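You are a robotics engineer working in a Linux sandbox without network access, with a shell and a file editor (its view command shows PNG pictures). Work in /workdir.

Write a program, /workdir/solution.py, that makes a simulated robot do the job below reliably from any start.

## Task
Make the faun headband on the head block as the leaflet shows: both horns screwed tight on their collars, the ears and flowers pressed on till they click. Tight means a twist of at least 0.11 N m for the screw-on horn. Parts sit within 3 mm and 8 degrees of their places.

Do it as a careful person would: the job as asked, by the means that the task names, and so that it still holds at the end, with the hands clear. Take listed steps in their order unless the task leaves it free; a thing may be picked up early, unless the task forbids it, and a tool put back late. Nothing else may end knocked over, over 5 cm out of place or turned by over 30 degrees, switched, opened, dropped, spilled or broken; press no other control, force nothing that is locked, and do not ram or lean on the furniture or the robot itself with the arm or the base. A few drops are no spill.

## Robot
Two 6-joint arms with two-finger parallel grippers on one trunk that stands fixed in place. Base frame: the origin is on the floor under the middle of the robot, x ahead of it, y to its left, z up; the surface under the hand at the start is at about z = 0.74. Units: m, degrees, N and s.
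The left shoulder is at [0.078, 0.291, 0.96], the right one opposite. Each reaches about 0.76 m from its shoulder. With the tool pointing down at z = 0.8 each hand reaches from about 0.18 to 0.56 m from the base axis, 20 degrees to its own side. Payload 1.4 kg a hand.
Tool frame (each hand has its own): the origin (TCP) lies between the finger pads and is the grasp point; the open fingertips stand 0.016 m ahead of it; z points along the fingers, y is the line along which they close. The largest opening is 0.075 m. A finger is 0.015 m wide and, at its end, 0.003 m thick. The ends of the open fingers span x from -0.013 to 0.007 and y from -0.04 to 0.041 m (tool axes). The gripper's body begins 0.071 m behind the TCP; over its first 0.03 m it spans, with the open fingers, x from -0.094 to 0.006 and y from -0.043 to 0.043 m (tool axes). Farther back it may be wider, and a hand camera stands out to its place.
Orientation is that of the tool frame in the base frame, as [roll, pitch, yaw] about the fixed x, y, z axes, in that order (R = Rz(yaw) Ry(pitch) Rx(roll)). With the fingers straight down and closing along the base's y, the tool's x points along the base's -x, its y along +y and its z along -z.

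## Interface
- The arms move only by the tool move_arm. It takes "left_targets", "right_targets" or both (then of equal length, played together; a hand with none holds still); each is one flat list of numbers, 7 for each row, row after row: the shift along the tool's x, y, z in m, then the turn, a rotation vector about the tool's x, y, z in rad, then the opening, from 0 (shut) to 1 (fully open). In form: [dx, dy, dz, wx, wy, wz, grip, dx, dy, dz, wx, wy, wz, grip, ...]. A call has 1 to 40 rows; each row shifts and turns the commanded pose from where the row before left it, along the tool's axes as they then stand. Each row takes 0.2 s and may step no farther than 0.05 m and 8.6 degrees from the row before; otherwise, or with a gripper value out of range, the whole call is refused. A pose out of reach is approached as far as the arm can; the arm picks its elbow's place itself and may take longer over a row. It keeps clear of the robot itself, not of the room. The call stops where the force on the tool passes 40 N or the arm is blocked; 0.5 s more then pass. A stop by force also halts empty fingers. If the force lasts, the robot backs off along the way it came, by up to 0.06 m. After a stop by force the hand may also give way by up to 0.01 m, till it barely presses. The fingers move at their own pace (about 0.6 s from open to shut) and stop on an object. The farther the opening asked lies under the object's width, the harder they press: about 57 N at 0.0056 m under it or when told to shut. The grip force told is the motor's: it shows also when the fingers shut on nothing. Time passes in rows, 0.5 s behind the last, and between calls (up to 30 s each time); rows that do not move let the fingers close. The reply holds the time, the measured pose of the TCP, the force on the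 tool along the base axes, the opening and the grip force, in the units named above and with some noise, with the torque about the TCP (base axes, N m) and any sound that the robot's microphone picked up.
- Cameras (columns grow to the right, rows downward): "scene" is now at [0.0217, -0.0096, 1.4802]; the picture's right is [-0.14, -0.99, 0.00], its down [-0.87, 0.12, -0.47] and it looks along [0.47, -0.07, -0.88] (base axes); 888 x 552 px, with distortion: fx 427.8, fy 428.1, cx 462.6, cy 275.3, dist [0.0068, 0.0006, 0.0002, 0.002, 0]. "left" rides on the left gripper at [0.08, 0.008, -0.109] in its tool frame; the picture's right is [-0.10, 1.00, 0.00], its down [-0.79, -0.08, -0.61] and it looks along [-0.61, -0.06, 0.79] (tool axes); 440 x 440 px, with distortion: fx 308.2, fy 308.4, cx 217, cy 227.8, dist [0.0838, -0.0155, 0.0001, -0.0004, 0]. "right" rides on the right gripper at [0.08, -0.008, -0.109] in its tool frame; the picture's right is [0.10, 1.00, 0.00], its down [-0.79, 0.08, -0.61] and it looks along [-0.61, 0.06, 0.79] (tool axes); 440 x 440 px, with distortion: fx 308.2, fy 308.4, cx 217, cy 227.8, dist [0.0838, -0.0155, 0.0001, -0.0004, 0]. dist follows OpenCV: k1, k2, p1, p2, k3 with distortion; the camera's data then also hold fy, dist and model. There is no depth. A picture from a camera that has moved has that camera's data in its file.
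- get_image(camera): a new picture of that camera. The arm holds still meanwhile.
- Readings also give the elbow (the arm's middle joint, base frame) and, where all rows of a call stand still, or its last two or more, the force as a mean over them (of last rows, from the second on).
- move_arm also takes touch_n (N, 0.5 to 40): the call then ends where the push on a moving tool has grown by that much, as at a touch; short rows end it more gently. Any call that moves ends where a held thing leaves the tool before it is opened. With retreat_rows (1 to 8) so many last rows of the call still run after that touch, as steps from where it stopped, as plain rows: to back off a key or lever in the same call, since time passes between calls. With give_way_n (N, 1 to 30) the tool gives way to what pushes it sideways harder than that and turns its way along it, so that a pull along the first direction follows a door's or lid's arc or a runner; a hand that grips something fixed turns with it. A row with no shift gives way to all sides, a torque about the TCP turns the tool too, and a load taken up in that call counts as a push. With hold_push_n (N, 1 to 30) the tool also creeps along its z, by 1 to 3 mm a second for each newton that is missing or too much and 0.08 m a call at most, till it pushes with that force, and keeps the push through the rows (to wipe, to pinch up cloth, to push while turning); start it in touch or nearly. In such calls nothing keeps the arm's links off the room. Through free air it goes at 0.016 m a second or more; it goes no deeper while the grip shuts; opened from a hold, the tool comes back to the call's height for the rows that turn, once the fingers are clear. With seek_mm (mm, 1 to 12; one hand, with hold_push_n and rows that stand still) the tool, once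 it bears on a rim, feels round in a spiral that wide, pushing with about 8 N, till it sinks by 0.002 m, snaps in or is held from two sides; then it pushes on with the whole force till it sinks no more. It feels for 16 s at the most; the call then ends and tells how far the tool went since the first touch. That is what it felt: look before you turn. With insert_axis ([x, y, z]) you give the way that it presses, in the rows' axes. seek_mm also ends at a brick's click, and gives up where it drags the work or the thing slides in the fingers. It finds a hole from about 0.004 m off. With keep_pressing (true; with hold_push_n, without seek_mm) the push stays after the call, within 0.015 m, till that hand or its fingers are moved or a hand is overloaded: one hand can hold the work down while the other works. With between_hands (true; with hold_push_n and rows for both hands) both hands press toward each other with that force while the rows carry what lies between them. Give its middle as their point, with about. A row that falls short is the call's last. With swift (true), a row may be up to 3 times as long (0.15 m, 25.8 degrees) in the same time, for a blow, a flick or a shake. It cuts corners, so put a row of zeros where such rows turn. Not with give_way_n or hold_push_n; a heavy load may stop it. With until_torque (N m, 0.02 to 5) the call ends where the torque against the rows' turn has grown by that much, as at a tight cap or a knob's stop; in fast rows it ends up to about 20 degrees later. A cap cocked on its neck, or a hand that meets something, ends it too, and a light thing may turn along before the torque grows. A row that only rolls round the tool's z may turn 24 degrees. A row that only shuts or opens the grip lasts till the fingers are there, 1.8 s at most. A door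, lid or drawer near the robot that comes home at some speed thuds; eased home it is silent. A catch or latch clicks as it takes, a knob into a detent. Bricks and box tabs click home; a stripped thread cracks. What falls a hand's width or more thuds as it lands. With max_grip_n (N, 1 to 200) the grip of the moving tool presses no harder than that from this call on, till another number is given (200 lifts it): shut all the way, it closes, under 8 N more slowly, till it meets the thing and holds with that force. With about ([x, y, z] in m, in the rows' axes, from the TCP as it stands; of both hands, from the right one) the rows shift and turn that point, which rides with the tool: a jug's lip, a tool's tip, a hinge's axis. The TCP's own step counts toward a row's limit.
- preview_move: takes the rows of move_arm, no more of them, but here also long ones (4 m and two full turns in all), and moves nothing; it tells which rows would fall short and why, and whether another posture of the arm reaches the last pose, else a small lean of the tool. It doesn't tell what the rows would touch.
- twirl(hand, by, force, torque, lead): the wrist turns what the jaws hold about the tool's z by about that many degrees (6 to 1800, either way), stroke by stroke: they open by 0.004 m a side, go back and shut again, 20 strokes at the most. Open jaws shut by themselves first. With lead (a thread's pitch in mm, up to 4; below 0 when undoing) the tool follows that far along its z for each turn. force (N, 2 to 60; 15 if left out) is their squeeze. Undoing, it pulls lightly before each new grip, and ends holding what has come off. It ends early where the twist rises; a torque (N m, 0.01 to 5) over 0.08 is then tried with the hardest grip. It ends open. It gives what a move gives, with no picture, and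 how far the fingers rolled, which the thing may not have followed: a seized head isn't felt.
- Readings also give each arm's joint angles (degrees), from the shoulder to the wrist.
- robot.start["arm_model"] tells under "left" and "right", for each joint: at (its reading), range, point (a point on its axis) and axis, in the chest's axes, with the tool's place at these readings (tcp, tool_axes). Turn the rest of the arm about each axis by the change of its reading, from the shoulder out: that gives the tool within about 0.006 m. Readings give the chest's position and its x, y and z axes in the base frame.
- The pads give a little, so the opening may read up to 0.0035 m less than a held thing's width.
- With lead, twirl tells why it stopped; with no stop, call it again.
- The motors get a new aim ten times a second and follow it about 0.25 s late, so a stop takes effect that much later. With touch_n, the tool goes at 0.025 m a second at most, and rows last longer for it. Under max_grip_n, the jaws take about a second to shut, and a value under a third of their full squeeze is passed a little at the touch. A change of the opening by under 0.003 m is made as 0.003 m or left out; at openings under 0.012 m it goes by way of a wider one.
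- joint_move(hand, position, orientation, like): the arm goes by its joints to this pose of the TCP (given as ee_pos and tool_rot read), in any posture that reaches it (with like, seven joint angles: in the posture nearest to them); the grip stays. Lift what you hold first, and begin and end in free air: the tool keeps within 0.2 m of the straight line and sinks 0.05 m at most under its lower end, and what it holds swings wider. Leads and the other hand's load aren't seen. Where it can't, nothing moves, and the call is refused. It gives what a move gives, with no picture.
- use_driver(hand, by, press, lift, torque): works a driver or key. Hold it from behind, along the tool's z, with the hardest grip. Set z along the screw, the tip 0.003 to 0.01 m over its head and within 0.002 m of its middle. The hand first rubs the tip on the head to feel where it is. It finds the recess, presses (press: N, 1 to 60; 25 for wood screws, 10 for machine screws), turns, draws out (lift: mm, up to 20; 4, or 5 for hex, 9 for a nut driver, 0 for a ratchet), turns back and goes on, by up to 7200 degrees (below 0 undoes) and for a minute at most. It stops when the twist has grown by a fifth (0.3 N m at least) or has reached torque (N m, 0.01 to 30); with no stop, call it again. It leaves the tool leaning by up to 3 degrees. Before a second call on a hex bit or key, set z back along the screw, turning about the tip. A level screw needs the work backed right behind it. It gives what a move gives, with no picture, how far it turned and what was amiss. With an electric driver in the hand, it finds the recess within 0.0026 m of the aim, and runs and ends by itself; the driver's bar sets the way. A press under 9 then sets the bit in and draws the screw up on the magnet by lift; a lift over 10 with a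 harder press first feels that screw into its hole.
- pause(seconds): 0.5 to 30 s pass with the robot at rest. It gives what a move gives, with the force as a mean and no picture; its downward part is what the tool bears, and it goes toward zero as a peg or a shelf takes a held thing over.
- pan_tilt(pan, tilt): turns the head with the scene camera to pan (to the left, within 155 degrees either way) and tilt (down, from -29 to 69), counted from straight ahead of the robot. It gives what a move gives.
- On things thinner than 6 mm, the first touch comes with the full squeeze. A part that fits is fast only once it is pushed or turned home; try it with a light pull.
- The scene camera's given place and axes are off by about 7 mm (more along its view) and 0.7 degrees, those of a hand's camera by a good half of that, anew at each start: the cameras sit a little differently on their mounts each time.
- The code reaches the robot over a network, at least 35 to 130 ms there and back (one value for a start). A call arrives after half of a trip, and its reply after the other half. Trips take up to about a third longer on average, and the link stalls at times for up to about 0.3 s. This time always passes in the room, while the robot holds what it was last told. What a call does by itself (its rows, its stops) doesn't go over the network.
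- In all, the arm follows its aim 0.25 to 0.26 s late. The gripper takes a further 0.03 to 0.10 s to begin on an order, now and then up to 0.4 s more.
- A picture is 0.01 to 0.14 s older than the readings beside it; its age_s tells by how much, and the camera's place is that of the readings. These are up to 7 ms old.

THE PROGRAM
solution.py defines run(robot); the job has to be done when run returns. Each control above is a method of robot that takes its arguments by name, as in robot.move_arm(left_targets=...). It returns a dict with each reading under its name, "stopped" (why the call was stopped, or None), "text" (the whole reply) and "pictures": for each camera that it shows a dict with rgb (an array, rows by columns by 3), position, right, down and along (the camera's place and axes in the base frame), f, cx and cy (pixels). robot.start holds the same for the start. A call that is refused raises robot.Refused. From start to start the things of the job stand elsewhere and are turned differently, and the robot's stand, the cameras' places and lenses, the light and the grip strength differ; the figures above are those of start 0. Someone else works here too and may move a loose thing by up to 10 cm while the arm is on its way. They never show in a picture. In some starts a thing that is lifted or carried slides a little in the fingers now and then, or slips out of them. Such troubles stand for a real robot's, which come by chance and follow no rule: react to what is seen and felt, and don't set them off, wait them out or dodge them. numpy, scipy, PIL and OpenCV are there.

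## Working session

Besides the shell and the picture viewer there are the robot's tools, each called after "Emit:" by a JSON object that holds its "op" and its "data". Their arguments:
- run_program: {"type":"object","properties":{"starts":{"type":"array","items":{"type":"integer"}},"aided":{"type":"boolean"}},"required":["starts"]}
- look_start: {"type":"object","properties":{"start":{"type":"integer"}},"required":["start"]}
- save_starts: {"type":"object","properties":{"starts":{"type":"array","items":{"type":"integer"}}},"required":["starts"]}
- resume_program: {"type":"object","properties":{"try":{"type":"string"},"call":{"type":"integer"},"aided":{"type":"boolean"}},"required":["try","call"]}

Start 0 reads:
t: 0.0
left_ee_pos: [0.2872, 0.1726, 1.0256]
left_tool_rot: [179.7, 0.6, 179.4]
left_ft_force: [-0.5, 0.3, -0.8]
left_wrist_torque: [-0.02, -0.05, 0.03]
left_width: 0.075
left_finger_force: 0.0
left_joint angles: [25.5, 6.5, 0.0, 87.3, 85.8, 90.5, 24.9]
left_elbow: [0.1048, 0.2791, 1.2221]
right_ee_pos: [0.3962, -0.3015, 0.8828]
right_tool_rot: [179.5, -0.1, -179.7]
right_ft_force: [0.0, -1.7, 0.2]
right_wrist_torque: [0.0, -0.05, 0.01]
right_width: 0.075
right_finger_force: 0.1
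right_joint angles: [-0.4, 26.8, 0.0, 93.7, 59.6, 89.5, -0.7]
right_elbow: [0.1991, -0.301, 1.1961]
chest position: [-0.0, 0.0, 0.9599]
chest axes: [[1.0, 0.0, 0.0], [0.0, 1.0, 0.0], [0.0, 0.0, 1.0]]
head pan, tilt: [-8.0, 61.9]
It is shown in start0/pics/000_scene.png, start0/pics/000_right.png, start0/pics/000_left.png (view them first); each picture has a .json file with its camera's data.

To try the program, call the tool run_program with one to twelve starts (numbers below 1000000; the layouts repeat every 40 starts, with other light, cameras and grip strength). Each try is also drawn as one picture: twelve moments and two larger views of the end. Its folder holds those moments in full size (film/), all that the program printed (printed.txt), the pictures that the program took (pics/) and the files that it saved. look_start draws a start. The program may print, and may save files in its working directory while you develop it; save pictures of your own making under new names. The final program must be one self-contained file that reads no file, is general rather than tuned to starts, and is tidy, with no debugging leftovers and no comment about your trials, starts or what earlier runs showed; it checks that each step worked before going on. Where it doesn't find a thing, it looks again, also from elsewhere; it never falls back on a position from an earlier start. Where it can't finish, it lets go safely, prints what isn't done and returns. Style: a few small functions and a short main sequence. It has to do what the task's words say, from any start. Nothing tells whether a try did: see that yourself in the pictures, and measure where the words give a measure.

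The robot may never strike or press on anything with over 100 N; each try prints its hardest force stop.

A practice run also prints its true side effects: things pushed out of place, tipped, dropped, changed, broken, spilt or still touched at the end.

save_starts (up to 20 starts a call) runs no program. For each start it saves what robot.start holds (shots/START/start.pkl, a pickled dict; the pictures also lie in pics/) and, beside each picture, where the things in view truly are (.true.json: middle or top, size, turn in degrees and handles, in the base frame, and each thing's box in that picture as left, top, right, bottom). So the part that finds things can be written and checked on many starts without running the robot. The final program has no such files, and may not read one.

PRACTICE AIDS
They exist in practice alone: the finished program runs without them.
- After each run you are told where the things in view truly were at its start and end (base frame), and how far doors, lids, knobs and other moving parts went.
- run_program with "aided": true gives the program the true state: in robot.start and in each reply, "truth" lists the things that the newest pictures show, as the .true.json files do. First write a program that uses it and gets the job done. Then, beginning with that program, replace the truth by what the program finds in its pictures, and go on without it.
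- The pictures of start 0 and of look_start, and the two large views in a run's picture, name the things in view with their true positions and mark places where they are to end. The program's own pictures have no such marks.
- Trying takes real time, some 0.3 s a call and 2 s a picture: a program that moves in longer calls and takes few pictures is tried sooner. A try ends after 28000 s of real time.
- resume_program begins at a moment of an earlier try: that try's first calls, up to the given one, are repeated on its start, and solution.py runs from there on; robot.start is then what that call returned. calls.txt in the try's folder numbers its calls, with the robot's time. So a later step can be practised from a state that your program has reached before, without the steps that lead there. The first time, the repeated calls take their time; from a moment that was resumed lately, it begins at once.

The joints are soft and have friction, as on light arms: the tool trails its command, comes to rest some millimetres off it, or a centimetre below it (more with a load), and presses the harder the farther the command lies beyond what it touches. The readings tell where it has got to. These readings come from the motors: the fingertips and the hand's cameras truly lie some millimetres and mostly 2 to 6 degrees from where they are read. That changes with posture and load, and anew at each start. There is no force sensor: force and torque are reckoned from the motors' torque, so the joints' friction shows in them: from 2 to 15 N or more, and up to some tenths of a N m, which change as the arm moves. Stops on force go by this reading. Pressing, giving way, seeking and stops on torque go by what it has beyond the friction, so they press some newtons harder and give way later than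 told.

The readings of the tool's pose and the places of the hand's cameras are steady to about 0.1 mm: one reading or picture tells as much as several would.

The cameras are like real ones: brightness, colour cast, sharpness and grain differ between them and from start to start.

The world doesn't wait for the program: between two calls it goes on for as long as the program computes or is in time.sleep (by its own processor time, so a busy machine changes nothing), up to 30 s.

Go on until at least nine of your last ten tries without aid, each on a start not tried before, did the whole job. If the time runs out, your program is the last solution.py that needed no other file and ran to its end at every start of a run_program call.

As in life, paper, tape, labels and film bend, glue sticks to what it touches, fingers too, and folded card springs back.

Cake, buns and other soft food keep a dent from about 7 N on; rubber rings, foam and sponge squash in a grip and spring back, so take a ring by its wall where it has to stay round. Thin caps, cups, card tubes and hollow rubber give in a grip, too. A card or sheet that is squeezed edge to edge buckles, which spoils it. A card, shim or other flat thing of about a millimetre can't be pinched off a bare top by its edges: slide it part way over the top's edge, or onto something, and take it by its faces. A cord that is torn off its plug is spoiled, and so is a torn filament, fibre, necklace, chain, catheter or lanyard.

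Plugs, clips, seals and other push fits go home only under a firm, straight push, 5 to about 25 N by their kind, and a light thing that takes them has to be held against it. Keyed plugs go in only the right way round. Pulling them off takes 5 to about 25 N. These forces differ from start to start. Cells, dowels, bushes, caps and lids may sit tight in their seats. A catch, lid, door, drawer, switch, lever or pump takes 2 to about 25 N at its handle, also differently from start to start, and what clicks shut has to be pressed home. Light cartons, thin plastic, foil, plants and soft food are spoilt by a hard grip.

```bash
cd /workdir; ls -laR . | head -50; cat start0/pics/*.json
```

```text
.:
total 16
drwxr-xr-x  4 agent agent 4096 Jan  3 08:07 .
drwxr-xr-x 22 root  root  4096 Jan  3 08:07 ..
drwxr-xr-x  2 agent agent 4096 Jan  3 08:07 pics
drwxr-xr-x  3 agent agent 4096 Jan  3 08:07 start0

./pics:
total 8
drwxr-xr-x 2 agent agent 4096 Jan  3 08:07 .
drwxr-xr-x 4 agent agent 4096 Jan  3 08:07 ..

./start0:
total 12
drwxr-xr-x 3 agent agent 4096 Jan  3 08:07 .
drwxr-xr-x 4 agent agent 4096 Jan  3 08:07 ..
drwxr-xr-x 2 agent agent 4096 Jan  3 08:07 pics

./start0/pics:
total 1220
drwxr-xr-x 2 agent agent   4096 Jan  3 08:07 .
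drwxr-xr-x 3 agent agent   4096 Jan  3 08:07 ..
-rw-r--r-- 1 agent agent    274 Jan  1  1970 000_left.json
-rw-r--r-- 1 agent agent 288591 Jan  1  1970 000_left.png
-rw-r--r-- 1 agent agent    277 Jan  1  1970 000_right.json
-rw-r--r-- 1 agent agent 259089 Jan  1  1970 000_right.png
-rw-r--r-- 1 agent agent    275 Jan  1  1970 000_scene.json
-rw-r--r-- 1 agent agent 674152 Jan  1  1970 000_scene.png
{"position": [0.206, 0.1813, 1.1328], "right": [0.1088, 0.9941, 0.0057], "down": [0.78, -0.089, 0.6193], "along": [0.6163, -0.0629, -0.7851], "f": 308.2, "cx": 217.0, "cy": 227.8, "fy": 308.4, "dist": [0.0838, -0.0155, 0.0001, -0.0004, 0], "model": "radial", "age_s": 0.038}{"position": [0.317, -0.3103, 0.9917], "right": [-0.1016, 0.9948, 0.0084], "down": [0.7881, 0.0753, 0.6109], "along": [0.6071, 0.0687, -0.7917], "f": 308.2, "cx": 217.0, "cy": 227.8, "fy": 308.4, "dist": [0.0838, -0.0155, 0.0001, -0.0004, 0], "model": "radial", "age_s": 0.025}{"position": [0.0217, -0.0096, 1.4802], "right": [-0.1394, -0.9902, 0.0], "down": [-0.8733, 0.123, -0.4714], "along": [0.4668, -0.0657, -0.8819], "f": 427.8, "cx": 462.6, "cy": 275.3, "fy": 428.1, "dist": [0.0068, 0.0006, 0.0002, 0.002, 0], "model": "radial", "age_s": 0.031}
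```

View /workdir/start0/pics/000_scene.png

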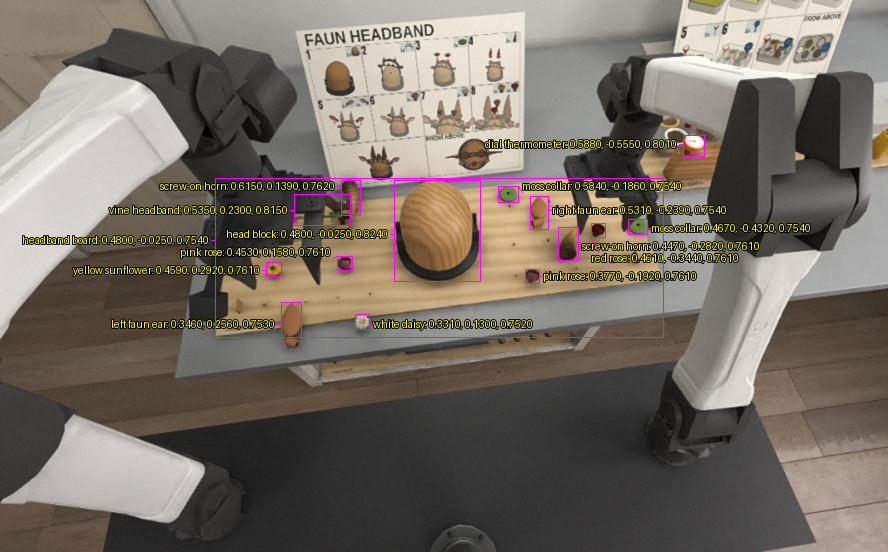

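View /workdir/start0/pics/000_right.png

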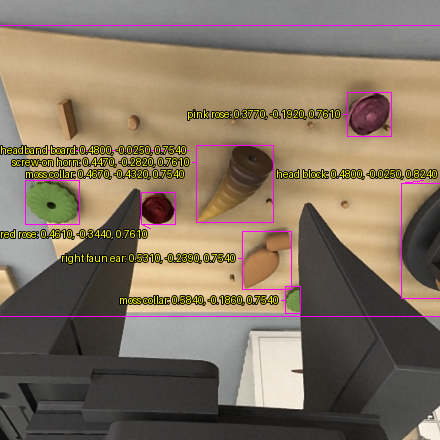

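View /workdir/start0/pics/000_left.png

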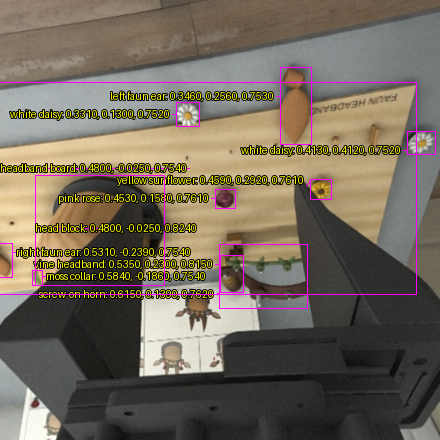

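Emit:
{"op": "save_starts", "data": {"starts": [0,1,2,3,4,5,6,7,8,9,10,11,12,13,14,15,16,17,18,19]}}

```text
shots/0: start.pkl, pics/000_scene.true.json, pics/000_right.true.json, pics/000_left.true.json
shots/1: start.pkl, pics/000_scene.true.json, pics/000_right.true.json, pics/000_left.true.json
shots/2: start.pkl, pics/000_scene.true.json, pics/000_right.true.json, pics/000_left.true.json
shots/3: start.pkl, pics/000_scene.true.json, pics/000_right.true.json, pics/000_left.true.json
shots/4: start.pkl, pics/000_scene.true.json, pics/000_right.true.json, pics/000_left.true.json
shots/5: start.pkl, pics/000_scene.true.json, pics/000_right.true.json, pics/000_left.true.json
shots/6: start.pkl, pics/000_scene.true.json, pics/000_right.true.json, pics/000_left.true.json
shots/7: start.pkl, pics/000_scene.true.json, pics/000_right.true.json, pics/000_left.true.json
shots/8: start.pkl, pics/000_scene.true.json, pics/000_right.true.json, pics/000_left.true.json
shots/9: start.pkl, pics/000_scene.true.json, pics/000_right.true.json, pics/000_left.true.json
shots/10: start.pkl, pics/000_scene.true.json, pics/000_right.true.json, pics/000_left.true.json
shots/11: start.pkl, pics/000_scene.true.json, pics/000_right.true.json, pics/000_left.true.json
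shots/12: start.pkl, pics/000_scene.true.json, pics/000_right.true.json, pics/000_left.true.json
shots/13: start.pkl, pics/000_scene.true.json, pics/000_right.true.json, pics/000_left.true.json
shots/14: start.pkl, pics/000_scene.true.json, pics/000_right.true.json, pics/000_left.true.json
shots/15: start.pkl, pics/000_scene.true.json, pics/000_right.true.json, pics/000_left.true.json
shots/16: start.pkl, pics/000_scene.true.json, pics/000_right.true.json, pics/000_left.true.json
shots/17: start.pkl, pics/000_scene.true.json, pics/000_right.true.json, pics/000_left.true.json
shots/18: start.pkl, pics/000_scene.true.json, pics/000_right.true.json, pics/000_left.true.json
shots/19: start.pkl, pics/000_scene.true.json, pics/000_right.true.json, pics/000_left.true.json
```

Emit:
{"op": "look_start", "data": {"start": 1}}

```text
t: 0.0
left_ee_pos: [0.287, 0.1721, 1.0245]
left_tool_rot: [179.6, 0.1, 179.5]
left_ft_force: [-0.2, 0.7, 0.5]
left_wrist_torque: [0.03, 0.0, -0.01]
left_width: 0.0749
left_finger_force: 0.0
left_joint angles: [25.5, 6.9, 0.0, 87.1, 86.1, 90.4, 25.0]
left_elbow: [0.107, 0.2781, 1.2218]
right_ee_pos: [0.2599, -0.0747, 1.0239]
right_tool_rot: [179.6, -0.4, -179.2]
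right_ft_force: [-0.7, -0.8, 0.1]
right_wrist_torque: [0.06, 0.01, 0.01]
right_width: 0.0749
right_finger_force: 0.0
right_joint angles: [42.6, 14.3, 0.0, 78.5, 87.3, 89.5, 41.8]
right_elbow: [0.1229, -0.2421, 1.216]
chest position: [-0.0, -0.0001, 0.9599]
chest axes: [[1.0, 0.0, 0.0], [0.0, 1.0, 0.0], [0.0, 0.0, 1.0]]
head pan, tilt: [2.0, 61.0]
pictures: runs/002_start1/pics/000_scene.png, runs/002_start1/pics/000_right.png, runs/002_start1/pics/000_left.png
```

```bash
cd /workdir; ls -R shots/0; cat shots/0/pics/000_scene.true.json; echo; python3 -c "
import pickle
s=pickle.load(open('shots/0/start.pkl','rb'))
for k,v in s.items():
    if k=='pictures':
        for c,p in v.items(): print(c,{a:(b if a!='rgb' else b.shape) for a,b in p.items()})
    else: print(k,v)
"; nproc; free -g; python3 -V; pip list 2>/dev/null
```

```text
shots/0:
pics
start.pkl

shots/0/pics:
000_left.json
000_left.png
000_left.true.json
000_right.json
000_right.png
000_right.true.json
000_scene.json
000_scene.png
000_scene.true.json
{"time_s": 0.0, "things": [{"name": "vine headband", "centre": [0.535, 0.23, 0.815], "size": [0.19, 0.065, 0.132], "yaw": -90.0, "tilt": 0, "foot_top_z": [0.749, 0.881], "box": [294, 194, 350, 225]}, {"name": "moss collar", "centre": [0.467, -0.432, 0.754], "size": [0.038, 0.038, 0.01], "yaw": -49.0, "tilt": 0, "foot_top_z": [0.749, 0.758], "box": [628, 219, 647, 234]}, {"name": "moss collar", "centre": [0.584, -0.186, 0.754], "size": [0.038, 0.038, 0.01], "yaw": -167.0, "tilt": 0, "foot_top_z": [0.749, 0.758], "box": [498, 186, 518, 202]}, {"name": "screw-on horn", "centre": [0.615, 0.139, 0.762], "size": [0.034, 0.044, 0.074], "yaw": 90.0, "tilt": 79, "foot_top_z": [0.731, 0.792], "box": [341, 180, 360, 215]}, {"name": "left faun ear", "centre": [0.346, 0.256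, 0.753], "size": [0.074, 0.017, 0.05], "yaw": 151.0, "tilt": 87, "foot_top_z": [0.739, 0.766], "box": [281, 302, 301, 349]}, {"name": "screw-on horn", "centre": [0.447, -0.282, 0.761], "size": [0.034, 0.044, 0.074], "yaw": 36.0, "tilt": 103, "foot_top_z": [0.731, 0.791], "box": [558, 227, 578, 260]}, {"name": "right faun ear", "centre": [0.531, -0.239, 0.754], "size": [0.074, 0.017, 0.05], "yaw": 13.0, "tilt": 90, "foot_top_z": [0.741, 0.767], "box": [530, 196, 548, 229]}, {"name": "red rose", "centre": [0.461, -0.344, 0.761], "size": [0.028, 0.028, 0.024], "yaw": -28.0, "tilt": 0, "foot_top_z": [0.749, 0.773], "box": [591, 223, 605, 237]}, {"name": "white daisy", "centre": [0.413, 0.412, 0.752], "size": [0.028, 0.028, 0.024], "yaw": -103.0, "tilt": 0, "foot_top_z": [0.74, 0.764]}, {"name": "white daisy", "centre": [0.331, 0.13, 0.752], "size": [0.028, 0.028, 0.024], "yaw": -147.0, "tilt": 0, "foot_top_z": [0.74, 0.764], "box": [355, 314, 369, 329]}, {"name": "pink rose", "centre": [0.453, 0.158, 0.761], "size": [0.028, 0.028, 0.024], "yaw": 65.0, "tilt": 0, "foot_top_z": [0.749, 0.773], "box": [337, 256, 352, 270]}, {"name": "pink rose", "centre": [0.377, -0.192, 0.761], "size": [0.028, 0.028, 0.024], "yaw": -17.0, "tilt": 0, "foot_top_z": [0.749, 0.773], "box": [525, 269, 539, 283]}, {"name": "yellow sunflower", "centre": [0.459, 0.292, 0.761], "size": [0.028, 0.028, 0.024], "yaw": -85.0, "tilt": 0, "foot_top_z": [0.749, 0.773], "box": [266, 262, 281, 276]}, {"name": "head block", "centre": [0.48, -0.025, 0.824], "size": [0.164, 0.164, 0.151], "yaw": -90.0, "tilt": 0, "foot_top_z": [0.749, 0.9], "box": [394, 180, 480, 281]}, {"name": "dial thermometer", "centre": [0.588, -0.555, 0.801], "size": [0.038, 0.038, 0.097], "yaw": -90.0, "tilt": 0, "foot_top_z": [0.753, 0.85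], "box": [683, 135, 704, 156]}, {"name": "headband board", "centre": [0.48, -0.025, 0.754], "size": [0.84, 0.27, 0.029], "yaw": -90.0, "tilt": 0, "foot_top_z": [0.74, 0.769], "box": [215, 178, 663, 337]}]}
stopped None
text t: 0.0
left_ee_pos: [0.2872, 0.1726, 1.0256]
left_tool_rot: [179.7, 0.6, 179.4]
left_ft_force: [-0.5, 0.3, -0.8]
left_wrist_torque: [-0.02, -0.05, 0.03]
left_width: 0.075
left_finger_force: 0.0
left_joint angles: [25.5, 6.5, 0.0, 87.3, 85.8, 90.5, 24.9]
left_elbow: [0.1048, 0.2791, 1.2221]
right_ee_pos: [0.3962, -0.3015, 0.8828]
right_tool_rot: [179.5, -0.1, -179.7]
right_ft_force: [0.0, -1.7, 0.2]
right_wrist_torque: [0.0, -0.05, 0.01]
right_width: 0.075
right_finger_force: 0.1
right_joint angles: [-0.4, 26.8, 0.0, 93.7, 59.6, 89.5, -0.7]
right_elbow: [0.1991, -0.301, 1.1961]
chest position: [-0.0, 0.0, 0.9599]
chest axes: [[1.0, 0.0, 0.0], [0.0, 1.0, 0.0], [0.0, 0.0, 1.0]]
head pan, tilt: [-8.0, 61.9]
t 0.0
left_ee_pos [0.2872, 0.1726, 1.0256]
left_tool_rot [179.7, 0.6, 179.4]
left_ft_force [-0.5, 0.3, -0.8]
left_wrist_torque [-0.02, -0.05, 0.03]
left_width 0.075
left_finger_force 0.0
left_joint angles [25.5, 6.5, 0.0, 87.3, 85.8, 90.5, 24.9]
left_elbow [0.1048, 0.2791, 1.2221]
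right_ee_pos [0.3962, -0.3015, 0.8828]
right_tool_rot [179.5, -0.1, -179.7]
right_ft_force [0.0, -1.7, 0.2]
right_wrist_torque [0.0, -0.05, 0.01]
right_width 0.075
right_finger_force 0.1
right_joint angles [-0.4, 26.8, 0.0, 93.7, 59.6, 89.5, -0.7]
right_elbow [0.1991, -0.301, 1.1961]
chest position [-0.0, 0.0, 0.9599]
chest axes [[1.0, 0.0, 0.0], [0.0, 1.0, 0.0], [0.0, 0.0, 1.0]]
head pan, tilt [-8.0, 61.9]
scene {'position': array([ 0.0217, -0.0096,  1.4802]), 'right': array([-0.1394, -0.9902,  0.    ]), 'down': array([-0.8733,  0.123 , -0.4714]), 'along': array([ 0.4668, -0.0657, -0.8819]), 'f': 427.8, 'cx': 462.6, 'cy': 275.3, 'fy': 428.1, 'dist': array([0.0068, 0.0006, 0.0002, 0.002 , 0.    ]), 'model': 'radial', 'age_s': 0.031, 'rgb': (552, 888, 3)}
right {'position': array([ 0.317 , -0.3103,  0.9917]), 'right': array([-0.1016,  0.9948,  0.0084]), 'down': array([0.7881, 0.0753, 0.6109]), 'along': array([ 0.6071,  0.0687, -0.7917]), 'f': 308.2, 'cx': 217.0, 'cy': 227.8, 'fy': 308.4, 'dist': array([ 0.0838, -0.0155,  0.0001, -0.0004,  0.    ]), 'model': 'radial', 'age_s': 0.025, 'rgb': (440, 440, 3)}
left {'position': array([0.206 , 0.1813, 1.1328]), 'right': array([0.1088, 0.9941, 0.0057]), 'down': array([ 0.78  , -0.089 ,  0.6193]), 'along': array([ 0.6163, -0.0629, -0.7851]), 'f': 308.2, 'cx': 217.0, 'cy': 227.8, 'fy': 308.4, 'dist': array([ 0.0838, -0.0155,  0.0001, -0.0004,  0.    ]), 'model': 'radial', 'age_s': 0.038, 'rgb': (440, 440, 3)}
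arm_model {'left': {'at': [25.51, 6.46, 0.0, 87.26, 85.83, 90.49, 24.87], 'range': [[-148.0, 173.0], [-88.0, 118.0], [0.0, 0.0], [2.0, 175.0], [-88.0, 88.0], [2.0, 178.0], [-118.0, 118.0]], 'point': [[0.06, 0.3, -0.0409], [0.078, 0.2914, 0.0], [0.078, 0.2914, 0.0], [0.1048, 0.2786, 0.2623], [0.329, 0.1716, 0.3063], [0.3652, 0.1544, 0.2326], [0.3299, 0.1715, 0.197]], 'axis': [[0.0, 0.0, -1.0], [0.4306, 0.9025, 0.0], [0.0, 0.0, 0.0], [0.4306, 0.9025, 0.0], [0.4306, 0.9025, 0.0], [0.9025, -0.4306, 0.008], [-0.0109, -0.0043, 0.9999]], 'slides': [False, False, False, False, False, False, False], 'tcp': [0.2873, 0.1726, 0.0656], 'tool_axes': [[-0.9999, 0.0111, -0.0108], [0.011, 0.9999, 0.0044], [0.0109, 0.0043, -0.9999]]}, 'right': {'at': [-0.41, 26.76, 0.0, 93.73, 59.59, 89.54, -0.69], 'range': [[-148.0, 173.0], [-88.0, 118.0], [0.0, 0.0], [2.0, 175.0], [-88.0, 88.0], [2.0, 178.0], [-118.0, 118.0]], 'point': [[0.06, -0.3, -0.0409], [0.08, -0.3001, 0.0], [0.08, -0.3001, 0.0], [0.1989, -0.301, 0.2357], [0.4404, -0.3027, 0.1631], [0.4798, -0.303, 0.089], [0.4403, -0.3024, 0.0538]], 'axis': [[0.0, 0.0, 1.0], [0.0071, 1.0, 0.0], [0.0, 0.0, 0.0], [0.0071, 1.0, 0.0], [0.0071, 1.0, 0.0], [-1.0, 0.0071, 0.0015], [-0.0014, 0.008, -1.0]], 'slides': [False, False, False, False, False, False, False], 'tcp': [0.3961, -0.3016, -0.0772], 'tool_axes': [[-1.0, -0.0048, 0.0014], [-0.0048, 1.0, 0.008], [-0.0014, 0.008, -1.0]]}}
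2
               total        used        free      shared  buff/cache   available
Mem:               3           0           3           0           0           3
Swap:              0           0           0
Python 3.13.15
```

View /workdir/runs/002_start1/pics/000_scene.png

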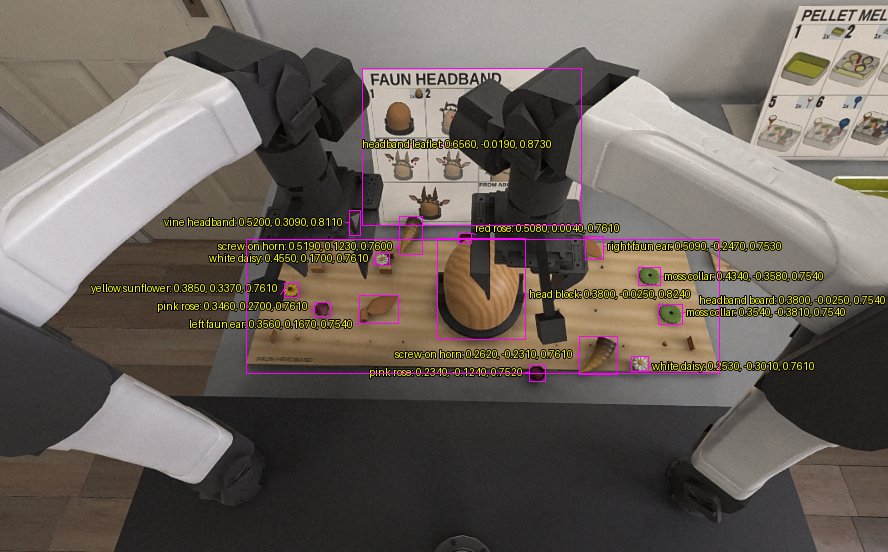

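Emit:
{"op": "save_starts", "data": {"starts": [20,21,22,23,24,25,26,27,28,29,30,31,32,33,34,35,36,37,38,39]}}

```text
shots/20: start.pkl, pics/000_scene.true.json, pics/000_right.true.json, pics/000_left.true.json
shots/21: start.pkl, pics/000_scene.true.json, pics/000_right.true.json, pics/000_left.true.json
shots/22: start.pkl, pics/000_scene.true.json, pics/000_right.true.json, pics/000_left.true.json
shots/23: start.pkl, pics/000_scene.true.json, pics/000_right.true.json, pics/000_left.true.json
shots/24: start.pkl, pics/000_scene.true.json, pics/000_right.true.json, pics/000_left.true.json
shots/25: start.pkl, pics/000_scene.true.json, pics/000_right.true.json, pics/000_left.true.json
shots/26: start.pkl, pics/000_scene.true.json, pics/000_right.true.json, pics/000_left.true.json
shots/27: start.pkl, pics/000_scene.true.json, pics/000_right.true.json, pics/000_left.true.json
shots/28: start.pkl, pics/000_scene.true.json, pics/000_right.true.json, pics/000_left.true.json
shots/29: start.pkl, pics/000_scene.true.json, pics/000_right.true.json, pics/000_left.true.json
shots/30: start.pkl, pics/000_scene.true.json, pics/000_right.true.json, pics/000_left.true.json
shots/31: start.pkl, pics/000_scene.true.json, pics/000_right.true.json, pics/000_left.true.json
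shots/32: start.pkl, pics/000_scene.true.json, pics/000_right.true.json, pics/000_left.true.json
shots/33: start.pkl, pics/000_scene.true.json, pics/000_right.true.json, pics/000_left.true.json
shots/34: start.pkl, pics/000_scene.true.json, pics/000_right.true.json, pics/000_left.true.json
shots/35: start.pkl, pics/000_scene.true.json, pics/000_right.true.json, pics/000_left.true.json
shots/36: start.pkl, pics/000_scene.true.json, pics/000_right.true.json, pics/000_left.true.json
shots/37: start.pkl, pics/000_scene.true.json, pics/000_right.true.json, pics/000_left.true.json
shots/38: start.pkl, pics/000_scene.true.json, pics/000_right.true.json, pics/000_left.true.json
shots/39: start.pkl, pics/000_scene.true.json, pics/000_right.true.json, pics/000_left.true.json
```

```bash
cd /workdir; python3 -c "
import numpy, scipy, cv2, PIL; print(numpy.__version__, scipy.__version__, cv2.__version__, PIL.__version__)
"; python3 -c "import sys,pkgutil; print([m.name for m in pkgutil.iter_modules() if 'site-packages' in str(m.module_finder) or 'dist-packages' in str(m.module_finder)])"; which gcc g++ cc clang; python3 -c "
import json,pickle
for s in range(40):
    T={}
    al=[]
    for c in ['scene','left','right']:
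        for t in json.load(open(f'shots/{s}/pics/000_{c}.true.json'))['things']:
            k=(t['name'],tuple(t.get('centre',t.get('top',[]))))
            T[k]=t
    st=pickle.load(open(f'shots/{s}/start.pkl','rb'))
    print('---',s, st['left_ee_pos'],st['right_ee_pos'],st['head pan, tilt'], st['chest position'])
    for k,t in sorted(T.items()):
        if t['name'] in ('vine headband','head block','headband leaflet','headband board'):
            print('   ',t['name'],t.get('centre'),t['size'],t['yaw'],t['tilt'],t['foot_top_z'])
"
```

```text
2.3.5 1.16.1 4.12.0 12.3.0
['OpenGL', 'PIL', 'absl', 'etils', 'fsspec', 'glfw', 'importlib_resources', 'mujoco', 'numpy', 'scipy', 'typing_extensions', 'zipp']
--- 0 [0.2872, 0.1726, 1.0256] [0.3962, -0.3015, 0.8828] [-8.0, 61.9] [-0.0, 0.0, 0.9599]
    head block [0.48, -0.025, 0.824] [0.164, 0.164, 0.151] -90.0 0 [0.749, 0.9]
    headband board [0.48, -0.025, 0.754] [0.84, 0.27, 0.029] -90.0 0 [0.74, 0.769]
    vine headband [0.535, 0.23, 0.815] [0.19, 0.065, 0.132] -90.0 0 [0.749, 0.881]
--- 1 [0.287, 0.1721, 1.0245] [0.2599, -0.0747, 1.0239] [2.0, 61.0] [-0.0, -0.0001, 0.9599]
    head block [0.38, -0.025, 0.824] [0.164, 0.164, 0.151] -90.0 0 [0.749, 0.9]
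    headband board [0.38, -0.025, 0.754] [0.84, 0.27, 0.029] -90.0 0 [0.74, 0.769]
    headband leaflet [0.656, -0.019, 0.873] [0.42, 0.193, 0.265] -89.0 0 [0.74, 1.005]
    vine headband [0.52, 0.309, 0.811] [0.19, 0.065, 0.132] 124.0 4 [0.738, 0.883]
--- 2 [0.2872, 0.175, 1.0255] [0.2694, -0.453, 1.0224] [1.3, 58.4] [-0.0002, -0.0, 0.9599]
    head block [0.48, 0.075, 0.824] [0.164, 0.164, 0.151] -90.0 0 [0.749, 0.9]
    headband board [0.48, 0.075, 0.754] [0.84, 0.27, 0.029] -90.0 0 [0.74, 0.769]
    vine headband [0.564, 0.419, 0.811] [0.19, 0.065, 0.132] -143.0 4 [0.738, 0.883]
--- 3 [0.2879, 0.1712, 1.0249] [0.3967, -0.3024, 0.8824] [12.3, 56.7] [-0.0001, 0.0001, 0.9601]
    head block [0.48, 0.125, 0.824] [0.164, 0.164, 0.151] -90.0 0 [0.749, 0.9]
    headband board [0.48, 0.125, 0.754] [0.84, 0.27, 0.029] -90.0 0 [0.74, 0.769]
    vine headband [0.506, 0.32, 0.815] [0.19, 0.065, 0.132] 58.0 0 [0.749, 0.881]
--- 4 [0.2939, 0.16, 1.0243] [0.2988, -0.1444, 1.0248] [16.2, 60.8] [-0.0001, 0.0, 0.9601]
    head block [0.48, 0.075, 0.824] [0.164, 0.164, 0.151] -90.0 0 [0.749, 0.9]
    headband board [0.48, 0.075, 0.754] [0.84, 0.27, 0.029] -90.0 0 [0.74, 0.769]
    vine headband [0.537, 0.414, 0.815] [0.19, 0.065, 0.132] -38.0 0 [0.749, 0.881]
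--- 5 [0.2424, 0.3452, 1.0234] [0.3963, -0.3048, 0.8825] [14.5, 64.2] [-0.0001, -0.0001, 0.96]
    vine headband [0.414, 0.408, 0.811] [0.19, 0.065, 0.132] -16.0 4 [0.738, 0.883]
--- 6 [0.3061, 0.2975, 1.0218] [0.3131, -0.2393, 1.0248] [0.1, 64.9] [0.0002, 0.0, 0.96]
    head block [0.38, -0.025, 0.824] [0.164, 0.164, 0.151] -90.0 0 [0.749, 0.9]
    headband board [0.38, -0.025, 0.754] [0.84, 0.27, 0.029] -90.0 0 [0.74, 0.769]
    vine headband [0.435, 0.23, 0.815] [0.19, 0.065, 0.132] -90.0 0 [0.749, 0.881]
--- 7 [0.2893, 0.2671, 1.0244] [0.3963, -0.3007, 0.8821] [10.5, 58.9] [-0.0001, -0.0001, 0.96]
    head block [0.48, 0.125, 0.824] [0.164, 0.164, 0.151] -90.0 0 [0.749, 0.9]
    vine headband [0.435, 0.368, 0.815] [0.19, 0.065, 0.132] -146.0 0 [0.749, 0.881]
--- 8 [0.3061, 0.3015, 1.0214] [0.3116, -0.2403, 1.0244] [-1.9, 63.2] [-0.0, 0.0001, 0.9601]
    head block [0.33, -0.075, 0.824] [0.164, 0.164, 0.151] -90.0 0 [0.749, 0.9]
    headband board [0.33, -0.075, 0.754] [0.84, 0.27, 0.029] -90.0 0 [0.74, 0.769]
    headband leaflet [0.594, -0.075, 0.873] [0.42, 0.193, 0.265] -92.0 0 [0.74, 1.005]
    vine headband [0.477, 0.235, 0.811] [0.19, 0.065, 0.132] -173.0 4 [0.738, 0.883]
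--- 9 [0.2903, 0.1639, 1.025] [0.2546, -0.0898, 1.0245] [14.9, 59.3] [-0.0001, 0.0, 0.96]
    head block [0.43, 0.125, 0.824] [0.164, 0.164, 0.151] -90.0 0 [0.749, 0.9]
    headband board [0.43, 0.125, 0.754] [0.84, 0.27, 0.029] -90.0 0 [0.74, 0.769]
    vine headband [0.485, 0.395, 0.815] [0.19, 0.065, 0.132] -25.0 0 [0.749, 0.881]
--- 10 [0.2595, 0.0817, 1.0259] [0.2945, -0.1663, 1.0305] [3.8, 61.8] [0.0002, -0.0002, 0.96]
    head block [0.43, -0.025, 0.824] [0.164, 0.164, 0.151] -90.0 0 [0.749, 0.9]
    headband board [0.43, -0.025, 0.754] [0.84, 0.27, 0.029] -90.0 0 [0.74, 0.769]
    vine headband [0.485, 0.23, 0.815] [0.19, 0.065, 0.132] -90.0 0 [0.749, 0.881]
--- 11 [0.2625, 0.0771, 1.0248] [0.2854, -0.1705, 1.0247] [5.7, 62.3] [-0.0, 0.0, 0.9598]
    head block [0.43, -0.025, 0.824] [0.164, 0.164, 0.151] -90.0 0 [0.749, 0.9]
    headband board [0.43, -0.025, 0.754] [0.84, 0.27, 0.029] -90.0 0 [0.74, 0.769]
    vine headband [0.348, 0.359, 0.811] [0.19, 0.065, 0.132] -168.0 4 [0.738, 0.883]
--- 12 [0.2472, 0.1158, 1.0249] [0.2663, -0.4562, 1.022] [6.1, 61.6] [0.0002, -0.0, 0.96]
    head block [0.43, 0.025, 0.824] [0.164, 0.164, 0.151] -90.0 0 [0.749, 0.9]
    headband board [0.43, 0.025, 0.754] [0.84, 0.27, 0.029] -90.0 0 [0.74, 0.769]
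    vine headband [0.46, 0.302, 0.815] [0.19, 0.065, 0.132] 80.0 0 [0.749, 0.881]
--- 13 [0.3156, 0.2397, 1.0248] [0.3964, -0.2977, 0.8824] [2.3, 62.1] [0.0, 0.0002, 0.9599]
    head block [0.48, 0.025, 0.824] [0.164, 0.164, 0.151] -90.0 0 [0.749, 0.9]
    headband board [0.48, 0.025, 0.754] [0.84, 0.27, 0.029] -90.0 0 [0.74, 0.769]
    vine headband [0.503, 0.428, 0.815] [0.19, 0.065, 0.132] 156.0 0 [0.749, 0.881]
--- 14 [0.3062, 0.297, 1.0207] [0.2868, -0.2714, 1.0242] [4.4, 62.4] [0.0001, 0.0001, 0.9599]
    head block [0.38, -0.025, 0.824] [0.164, 0.164, 0.151] -90.0 0 [0.749, 0.9]
    headband board [0.38, -0.025, 0.754] [0.84, 0.27, 0.029] -90.0 0 [0.74, 0.769]
    vine headband [0.437, 0.221, 0.815] [0.19, 0.065, 0.132] -176.0 0 [0.749, 0.881]
--- 15 [0.3059, 0.3002, 1.0212] [0.3097, -0.2435, 1.0244] [-20.2, 66.7] [0.0001, 0.0002, 0.9602]
    head block [0.38, -0.075, 0.824] [0.164, 0.164, 0.151] -90.0 0 [0.749, 0.9]
    headband board [0.38, -0.075, 0.754] [0.84, 0.27, 0.029] -90.0 0 [0.74, 0.769]
    headband leaflet [0.656, -0.12, 0.873] [0.42, 0.193, 0.265] -90.0 0 [0.74, 1.005]
    vine headband [0.461, 0.263, 0.815] [0.19, 0.065, 0.132] 110.0 0 [0.749, 0.881]
--- 16 [0.2612, 0.463, 1.0226] [0.2642, -0.4602, 1.0217] [14.1, 62.0] [-0.0001, 0.0, 0.9601]
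    vine headband [0.451, 0.463, 0.811] [0.19, 0.065, 0.132] -92.0 4 [0.738, 0.883]
--- 17 [0.2482, 0.1077, 1.0258] [0.2658, -0.4592, 1.0221] [9.8, 64.6] [-0.0001, 0.0002, 0.9599]
    head block [0.38, 0.075, 0.824] [0.164, 0.164, 0.151] -90.0 0 [0.749, 0.9]
    headband board [0.38, 0.075, 0.754] [0.84, 0.27, 0.029] -90.0 0 [0.74, 0.769]
    vine headband [0.503, 0.376, 0.815] [0.19, 0.065, 0.132] 93.0 0 [0.749, 0.881]
--- 18 [0.2642, 0.4601, 1.0205] [0.2613, -0.4645, 1.0201] [-10.8, 58.4] [0.0, -0.0002, 0.9601]
    vine headband [0.431, 0.205, 0.811] [0.19, 0.065, 0.132] -3.0 4 [0.738, 0.883]
--- 19 [0.2877, 0.1749, 1.0254] [0.2599, -0.0791, 1.0245] [5.3, 58.0] [0.0001, -0.0001, 0.96]
    head block [0.48, 0.025, 0.824] [0.164, 0.164, 0.151] -90.0 0 [0.749, 0.9]
    headband board [0.48, 0.025, 0.754] [0.84, 0.27, 0.029] -90.0 0 [0.74, 0.769]
    vine headband [0.535, 0.28, 0.815] [0.19, 0.065, 0.132] -90.0 0 [0.749, 0.881]
--- 20 [0.2639, 0.4626, 1.0216] [0.255, -0.0966, 1.0244] [-1.4, 54.0] [-0.0, 0.0001, 0.9599]
    head block [0.48, 0.075, 0.824] [0.164, 0.164, 0.151] -90.0 0 [0.749, 0.9]
    headband board [0.48, 0.075, 0.754] [0.84, 0.27, 0.029] -90.0 0 [0.74, 0.769]
    vine headband [0.583, 0.292, 0.815] [0.19, 0.065, 0.132] 101.0 0 [0.749, 0.881]
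--- 21 [0.2776, 0.4432, 1.0226] [0.2451, -0.115, 1.0243] [-1.5, 58.8] [0.0002, -0.0001, 0.9601]
    head block [0.48, 0.025, 0.824] [0.164, 0.164, 0.151] -90.0 0 [0.749, 0.9]
    headband board [0.48, 0.025, 0.754] [0.84, 0.27, 0.029] -90.0 0 [0.74, 0.769]
    vine headband [0.541, 0.221, 0.815] [0.19, 0.065, 0.132] -103.0 0 [0.749, 0.881]
--- 22 [0.3065, 0.2997, 1.0213] [0.3144, -0.2379, 1.0245] [-4.1, 56.6] [0.0001, -0.0001, 0.9601]
    head block [0.53, -0.025, 0.824] [0.164, 0.164, 0.151] -90.0 0 [0.749, 0.9]
    headband board [0.53, -0.025, 0.754] [0.84, 0.27, 0.029] -90.0 0 [0.74, 0.769]
    vine headband [0.543, 0.293, 0.815] [0.19, 0.065, 0.132] -34.0 0 [0.749, 0.881]
--- 23 [0.2912, 0.1602, 1.0252] [0.3969, -0.3003, 0.8828] [12.0, 59.3] [-0.0, 0.0002, 0.9599]
    head block [0.38, 0.075, 0.824] [0.164, 0.164, 0.151] -90.0 0 [0.749, 0.9]
    vine headband [0.483, 0.431, 0.811] [0.19, 0.065, 0.132] -164.0 4 [0.738, 0.883]
--- 24 [0.2869, 0.166, 1.0257] [0.254, -0.1039, 1.0249] [-3.8, 58.1] [-0.0001, 0.0001, 0.9602]
    head block [0.48, -0.025, 0.824] [0.164, 0.164, 0.151] -90.0 0 [0.749, 0.9]
    headband board [0.48, -0.025, 0.754] [0.84, 0.27, 0.029] -90.0 0 [0.74, 0.769]
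    vine headband [0.517, 0.238, 0.815] [0.19, 0.065, 0.132] 167.0 0 [0.749, 0.881]
--- 25 [0.3058, 0.3006, 1.0208] [0.2757, -0.1847, 1.0247] [-1.2, 62.7] [-0.0, -0.0, 0.9602]
    head block [0.38, 0.025, 0.824] [0.164, 0.164, 0.151] -90.0 0 [0.749, 0.9]
    headband board [0.38, 0.025, 0.754] [0.84, 0.27, 0.029] -90.0 0 [0.74, 0.769]
    vine headband [0.442, 0.277, 0.815] [0.19, 0.065, 0.132] -139.0 0 [0.749, 0.881]
--- 26 [0.2961, 0.3143, 1.0247] [0.3963, -0.3032, 0.8824] [15.1, 60.7] [0.0001, -0.0001, 0.9601]
    head block [0.43, 0.075, 0.824] [0.164, 0.164, 0.151] -90.0 0 [0.749, 0.9]
    vine headband [0.487, 0.432, 0.815] [0.19, 0.065, 0.132] -51.0 0 [0.749, 0.881]
--- 27 [0.3061, 0.301, 1.022] [0.2391, -0.4879, 1.0231] [-5.6, 59.2] [-0.0001, 0.0, 0.96]
    vine headband [0.532, 0.215, 0.815] [0.19, 0.065, 0.132] 126.0 0 [0.749, 0.881]
--- 28 [0.2764, 0.446, 1.0215] [0.2922, -0.1578, 1.0245] [-0.9, 57.3] [0.0, -0.0001, 0.96]
    head block [0.48, -0.025, 0.824] [0.164, 0.164, 0.151] -90.0 0 [0.749, 0.9]
    headband board [0.48, -0.025, 0.754] [0.84, 0.27, 0.029] -90.0 0 [0.74, 0.769]
    vine headband [0.569, 0.283, 0.815] [0.19, 0.065, 0.132] 95.0 0 [0.749, 0.881]
--- 29 [0.2986, 0.148, 1.0244] [0.2504, -0.1047, 1.0246] [6.2, 59.9] [0.0001, 0.0001, 0.9601]
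    head block [0.43, 0.075, 0.824] [0.164, 0.164, 0.151] -90.0 0 [0.749, 0.9]
    headband board [0.43, 0.075, 0.754] [0.84, 0.27, 0.029] -90.0 0 [0.74, 0.769]
    vine headband [0.524, 0.39, 0.815] [0.19, 0.065, 0.132] 109.0 0 [0.749, 0.881]
--- 30 [0.2473, 0.1124, 1.0262] [0.2609, -0.4646, 1.0218] [6.2, 64.3] [0.0001, 0.0, 0.96]
    head block [0.38, 0.075, 0.824] [0.164, 0.164, 0.151] -90.0 0 [0.749, 0.9]
    headband board [0.38, 0.075, 0.754] [0.84, 0.27, 0.029] -90.0 0 [0.74, 0.769]
    vine headband [0.412, 0.278, 0.815] [0.19, 0.065, 0.132] 94.0 0 [0.749, 0.881]
--- 31 [0.2595, 0.4632, 1.0218] [0.2642, -0.4605, 1.0214] [7.4, 50.2] [-0.0001, 0.0001, 0.96]
    vine headband [0.638, 0.327, 0.811] [0.19, 0.065, 0.132] -178.0 4 [0.738, 0.883]
--- 32 [0.3063, 0.3016, 1.0211] [0.2833, -0.1763, 1.0248] [-13.0, 60.2] [-0.0, 0.0002, 0.9599]
    head block [0.43, -0.075, 0.824] [0.164, 0.164, 0.151] -90.0 0 [0.749, 0.9]
    headband board [0.43, -0.075, 0.754] [0.84, 0.27, 0.029] -90.0 0 [0.74, 0.769]
    vine headband [0.435, 0.098, 0.815] [0.19, 0.065, 0.132] -174.0 0 [0.749, 0.881]
--- 33 [0.2709, 0.4523, 1.0218] [0.2873, -0.1666, 1.0242] [-0.1, 59.6] [-0.0, -0.0, 0.96]
    head block [0.48, -0.025, 0.824] [0.164, 0.164, 0.151] -90.0 0 [0.749, 0.9]
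    headband board [0.48, -0.025, 0.754] [0.84, 0.27, 0.029] -90.0 0 [0.74, 0.769]
    vine headband [0.438, 0.372, 0.815] [0.19, 0.065, 0.132] 148.0 0 [0.749, 0.881]
--- 34 [0.2879, 0.1708, 1.0244] [0.2544, -0.0924, 1.0243] [12.6, 60.1] [0.0001, -0.0, 0.96]
    head block [0.48, 0.125, 0.824] [0.164, 0.164, 0.151] -90.0 0 [0.749, 0.9]
    headband board [0.48, 0.125, 0.754] [0.84, 0.27, 0.029] -90.0 0 [0.74, 0.769]
    vine headband [0.548, 0.35, 0.815] [0.19, 0.065, 0.132] -104.0 0 [0.749, 0.881]
--- 35 [0.3059, 0.297, 1.0223] [0.2292, -0.4942, 1.0257] [-1.5, 60.2] [0.0, -0.0002, 0.9602]
    head block [0.48, 0.025, 0.824] [0.164, 0.164, 0.151] -90.0 0 [0.749, 0.9]
    headband board [0.48, 0.025, 0.754] [0.84, 0.27, 0.029] -90.0 0 [0.74, 0.769]
    vine headband [0.508, 0.26, 0.815] [0.19, 0.065, 0.132] 97.0 0 [0.749, 0.881]
--- 36 [0.2445, 0.4817, 1.0242] [0.3964, -0.303, 0.8826] [10.3, 61.5] [-0.0001, 0.0002, 0.96]
    vine headband [0.591, 0.34, 0.815] [0.19, 0.065, 0.132] -98.0 0 [0.749, 0.881]
--- 37 [0.3066, 0.3017, 1.0296] [0.2304, -0.4967, 1.0298] [-2.6, 63.2] [0.0002, 0.0001, 0.9599]
    head block [0.38, 0.025, 0.824] [0.164, 0.164, 0.151] -90.0 0 [0.749, 0.9]
    vine headband [0.481, 0.37, 0.811] [0.19, 0.065, 0.132] -149.0 4 [0.738, 0.883]
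--- 38 [0.2548, 0.1018, 1.0251] [0.2526, -0.1074, 1.0247] [12.5, 60.4] [-0.0001, 0.0001, 0.9601]
    head block [0.43, 0.025, 0.824] [0.164, 0.164, 0.151] -90.0 0 [0.749, 0.9]
    headband board [0.43, 0.025, 0.754] [0.84, 0.27, 0.029] -90.0 0 [0.74, 0.769]
    vine headband [0.48, 0.411, 0.811] [0.19, 0.065, 0.132] 63.0 4 [0.738, 0.883]
--- 39 [0.2452, 0.1155, 1.025] [0.2925, -0.1575, 1.024] [11.4, 61.8] [0.0, -0.0001, 0.9601]
    head block [0.43, 0.125, 0.824] [0.164, 0.164, 0.151] -90.0 0 [0.749, 0.9]
    headband board [0.43, 0.125, 0.754] [0.84, 0.27, 0.029] -90.0 0 [0.74, 0.769]
    vine headband [0.462, 0.489, 0.811] [0.19, 0.065, 0.132] -70.0 4 [0.738, 0.883]which: no gcc in (/usr/local/sbin:/usr/local/bin:/usr/sbin:/usr/bin:/sbin:/bin)
which: no g++ in (/usr/local/sbin:/usr/local/bin:/usr/sbin:/usr/bin:/sbin:/bin)
which: no cc in (/usr/local/sbin:/usr/local/bin:/usr/sbin:/usr/bin:/sbin:/bin)
which: no clang in (/usr/local/sbin:/usr/local/bin:/usr/sbin:/usr/bin:/sbin:/bin)
```

View /workdir/shots/0/pics/000_scene.png

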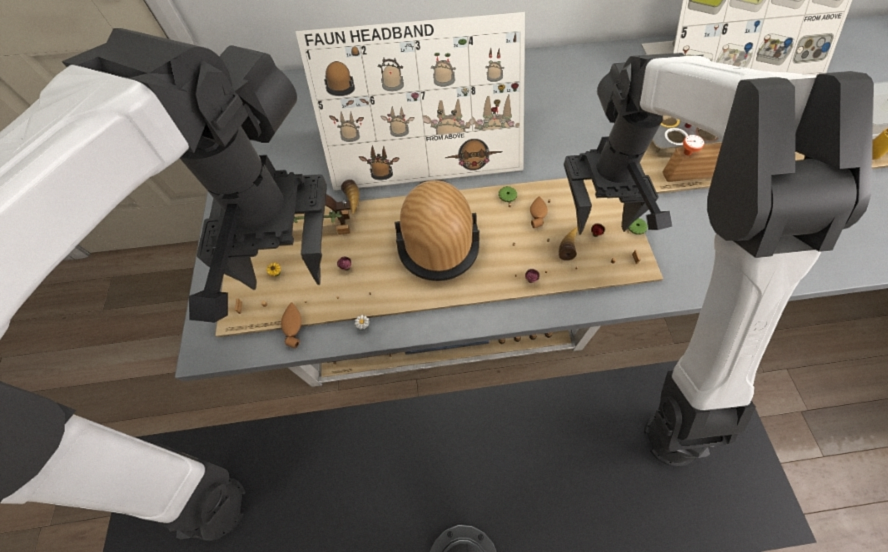

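```bash
cd /workdir; mkdir -p v; python3 -c "
import cv2, numpy as np
im=cv2.imread('shots/0/pics/000_scene.png')
cv2.imwrite('v/a.png',cv2.resize(im[5:195,290:535],None,fx=5,fy=5,interpolation=cv2.INTER_CUBIC))
ims=[cv2.imread(f'shots/{s}/pics/000_scene.png') for s in (5,16,18,31)]
cv2.imwrite('v/b.png',np.vstack([np.hstack(ims[:2]),np.hstack(ims[2:])]))
"
```

```text
(no output)
```

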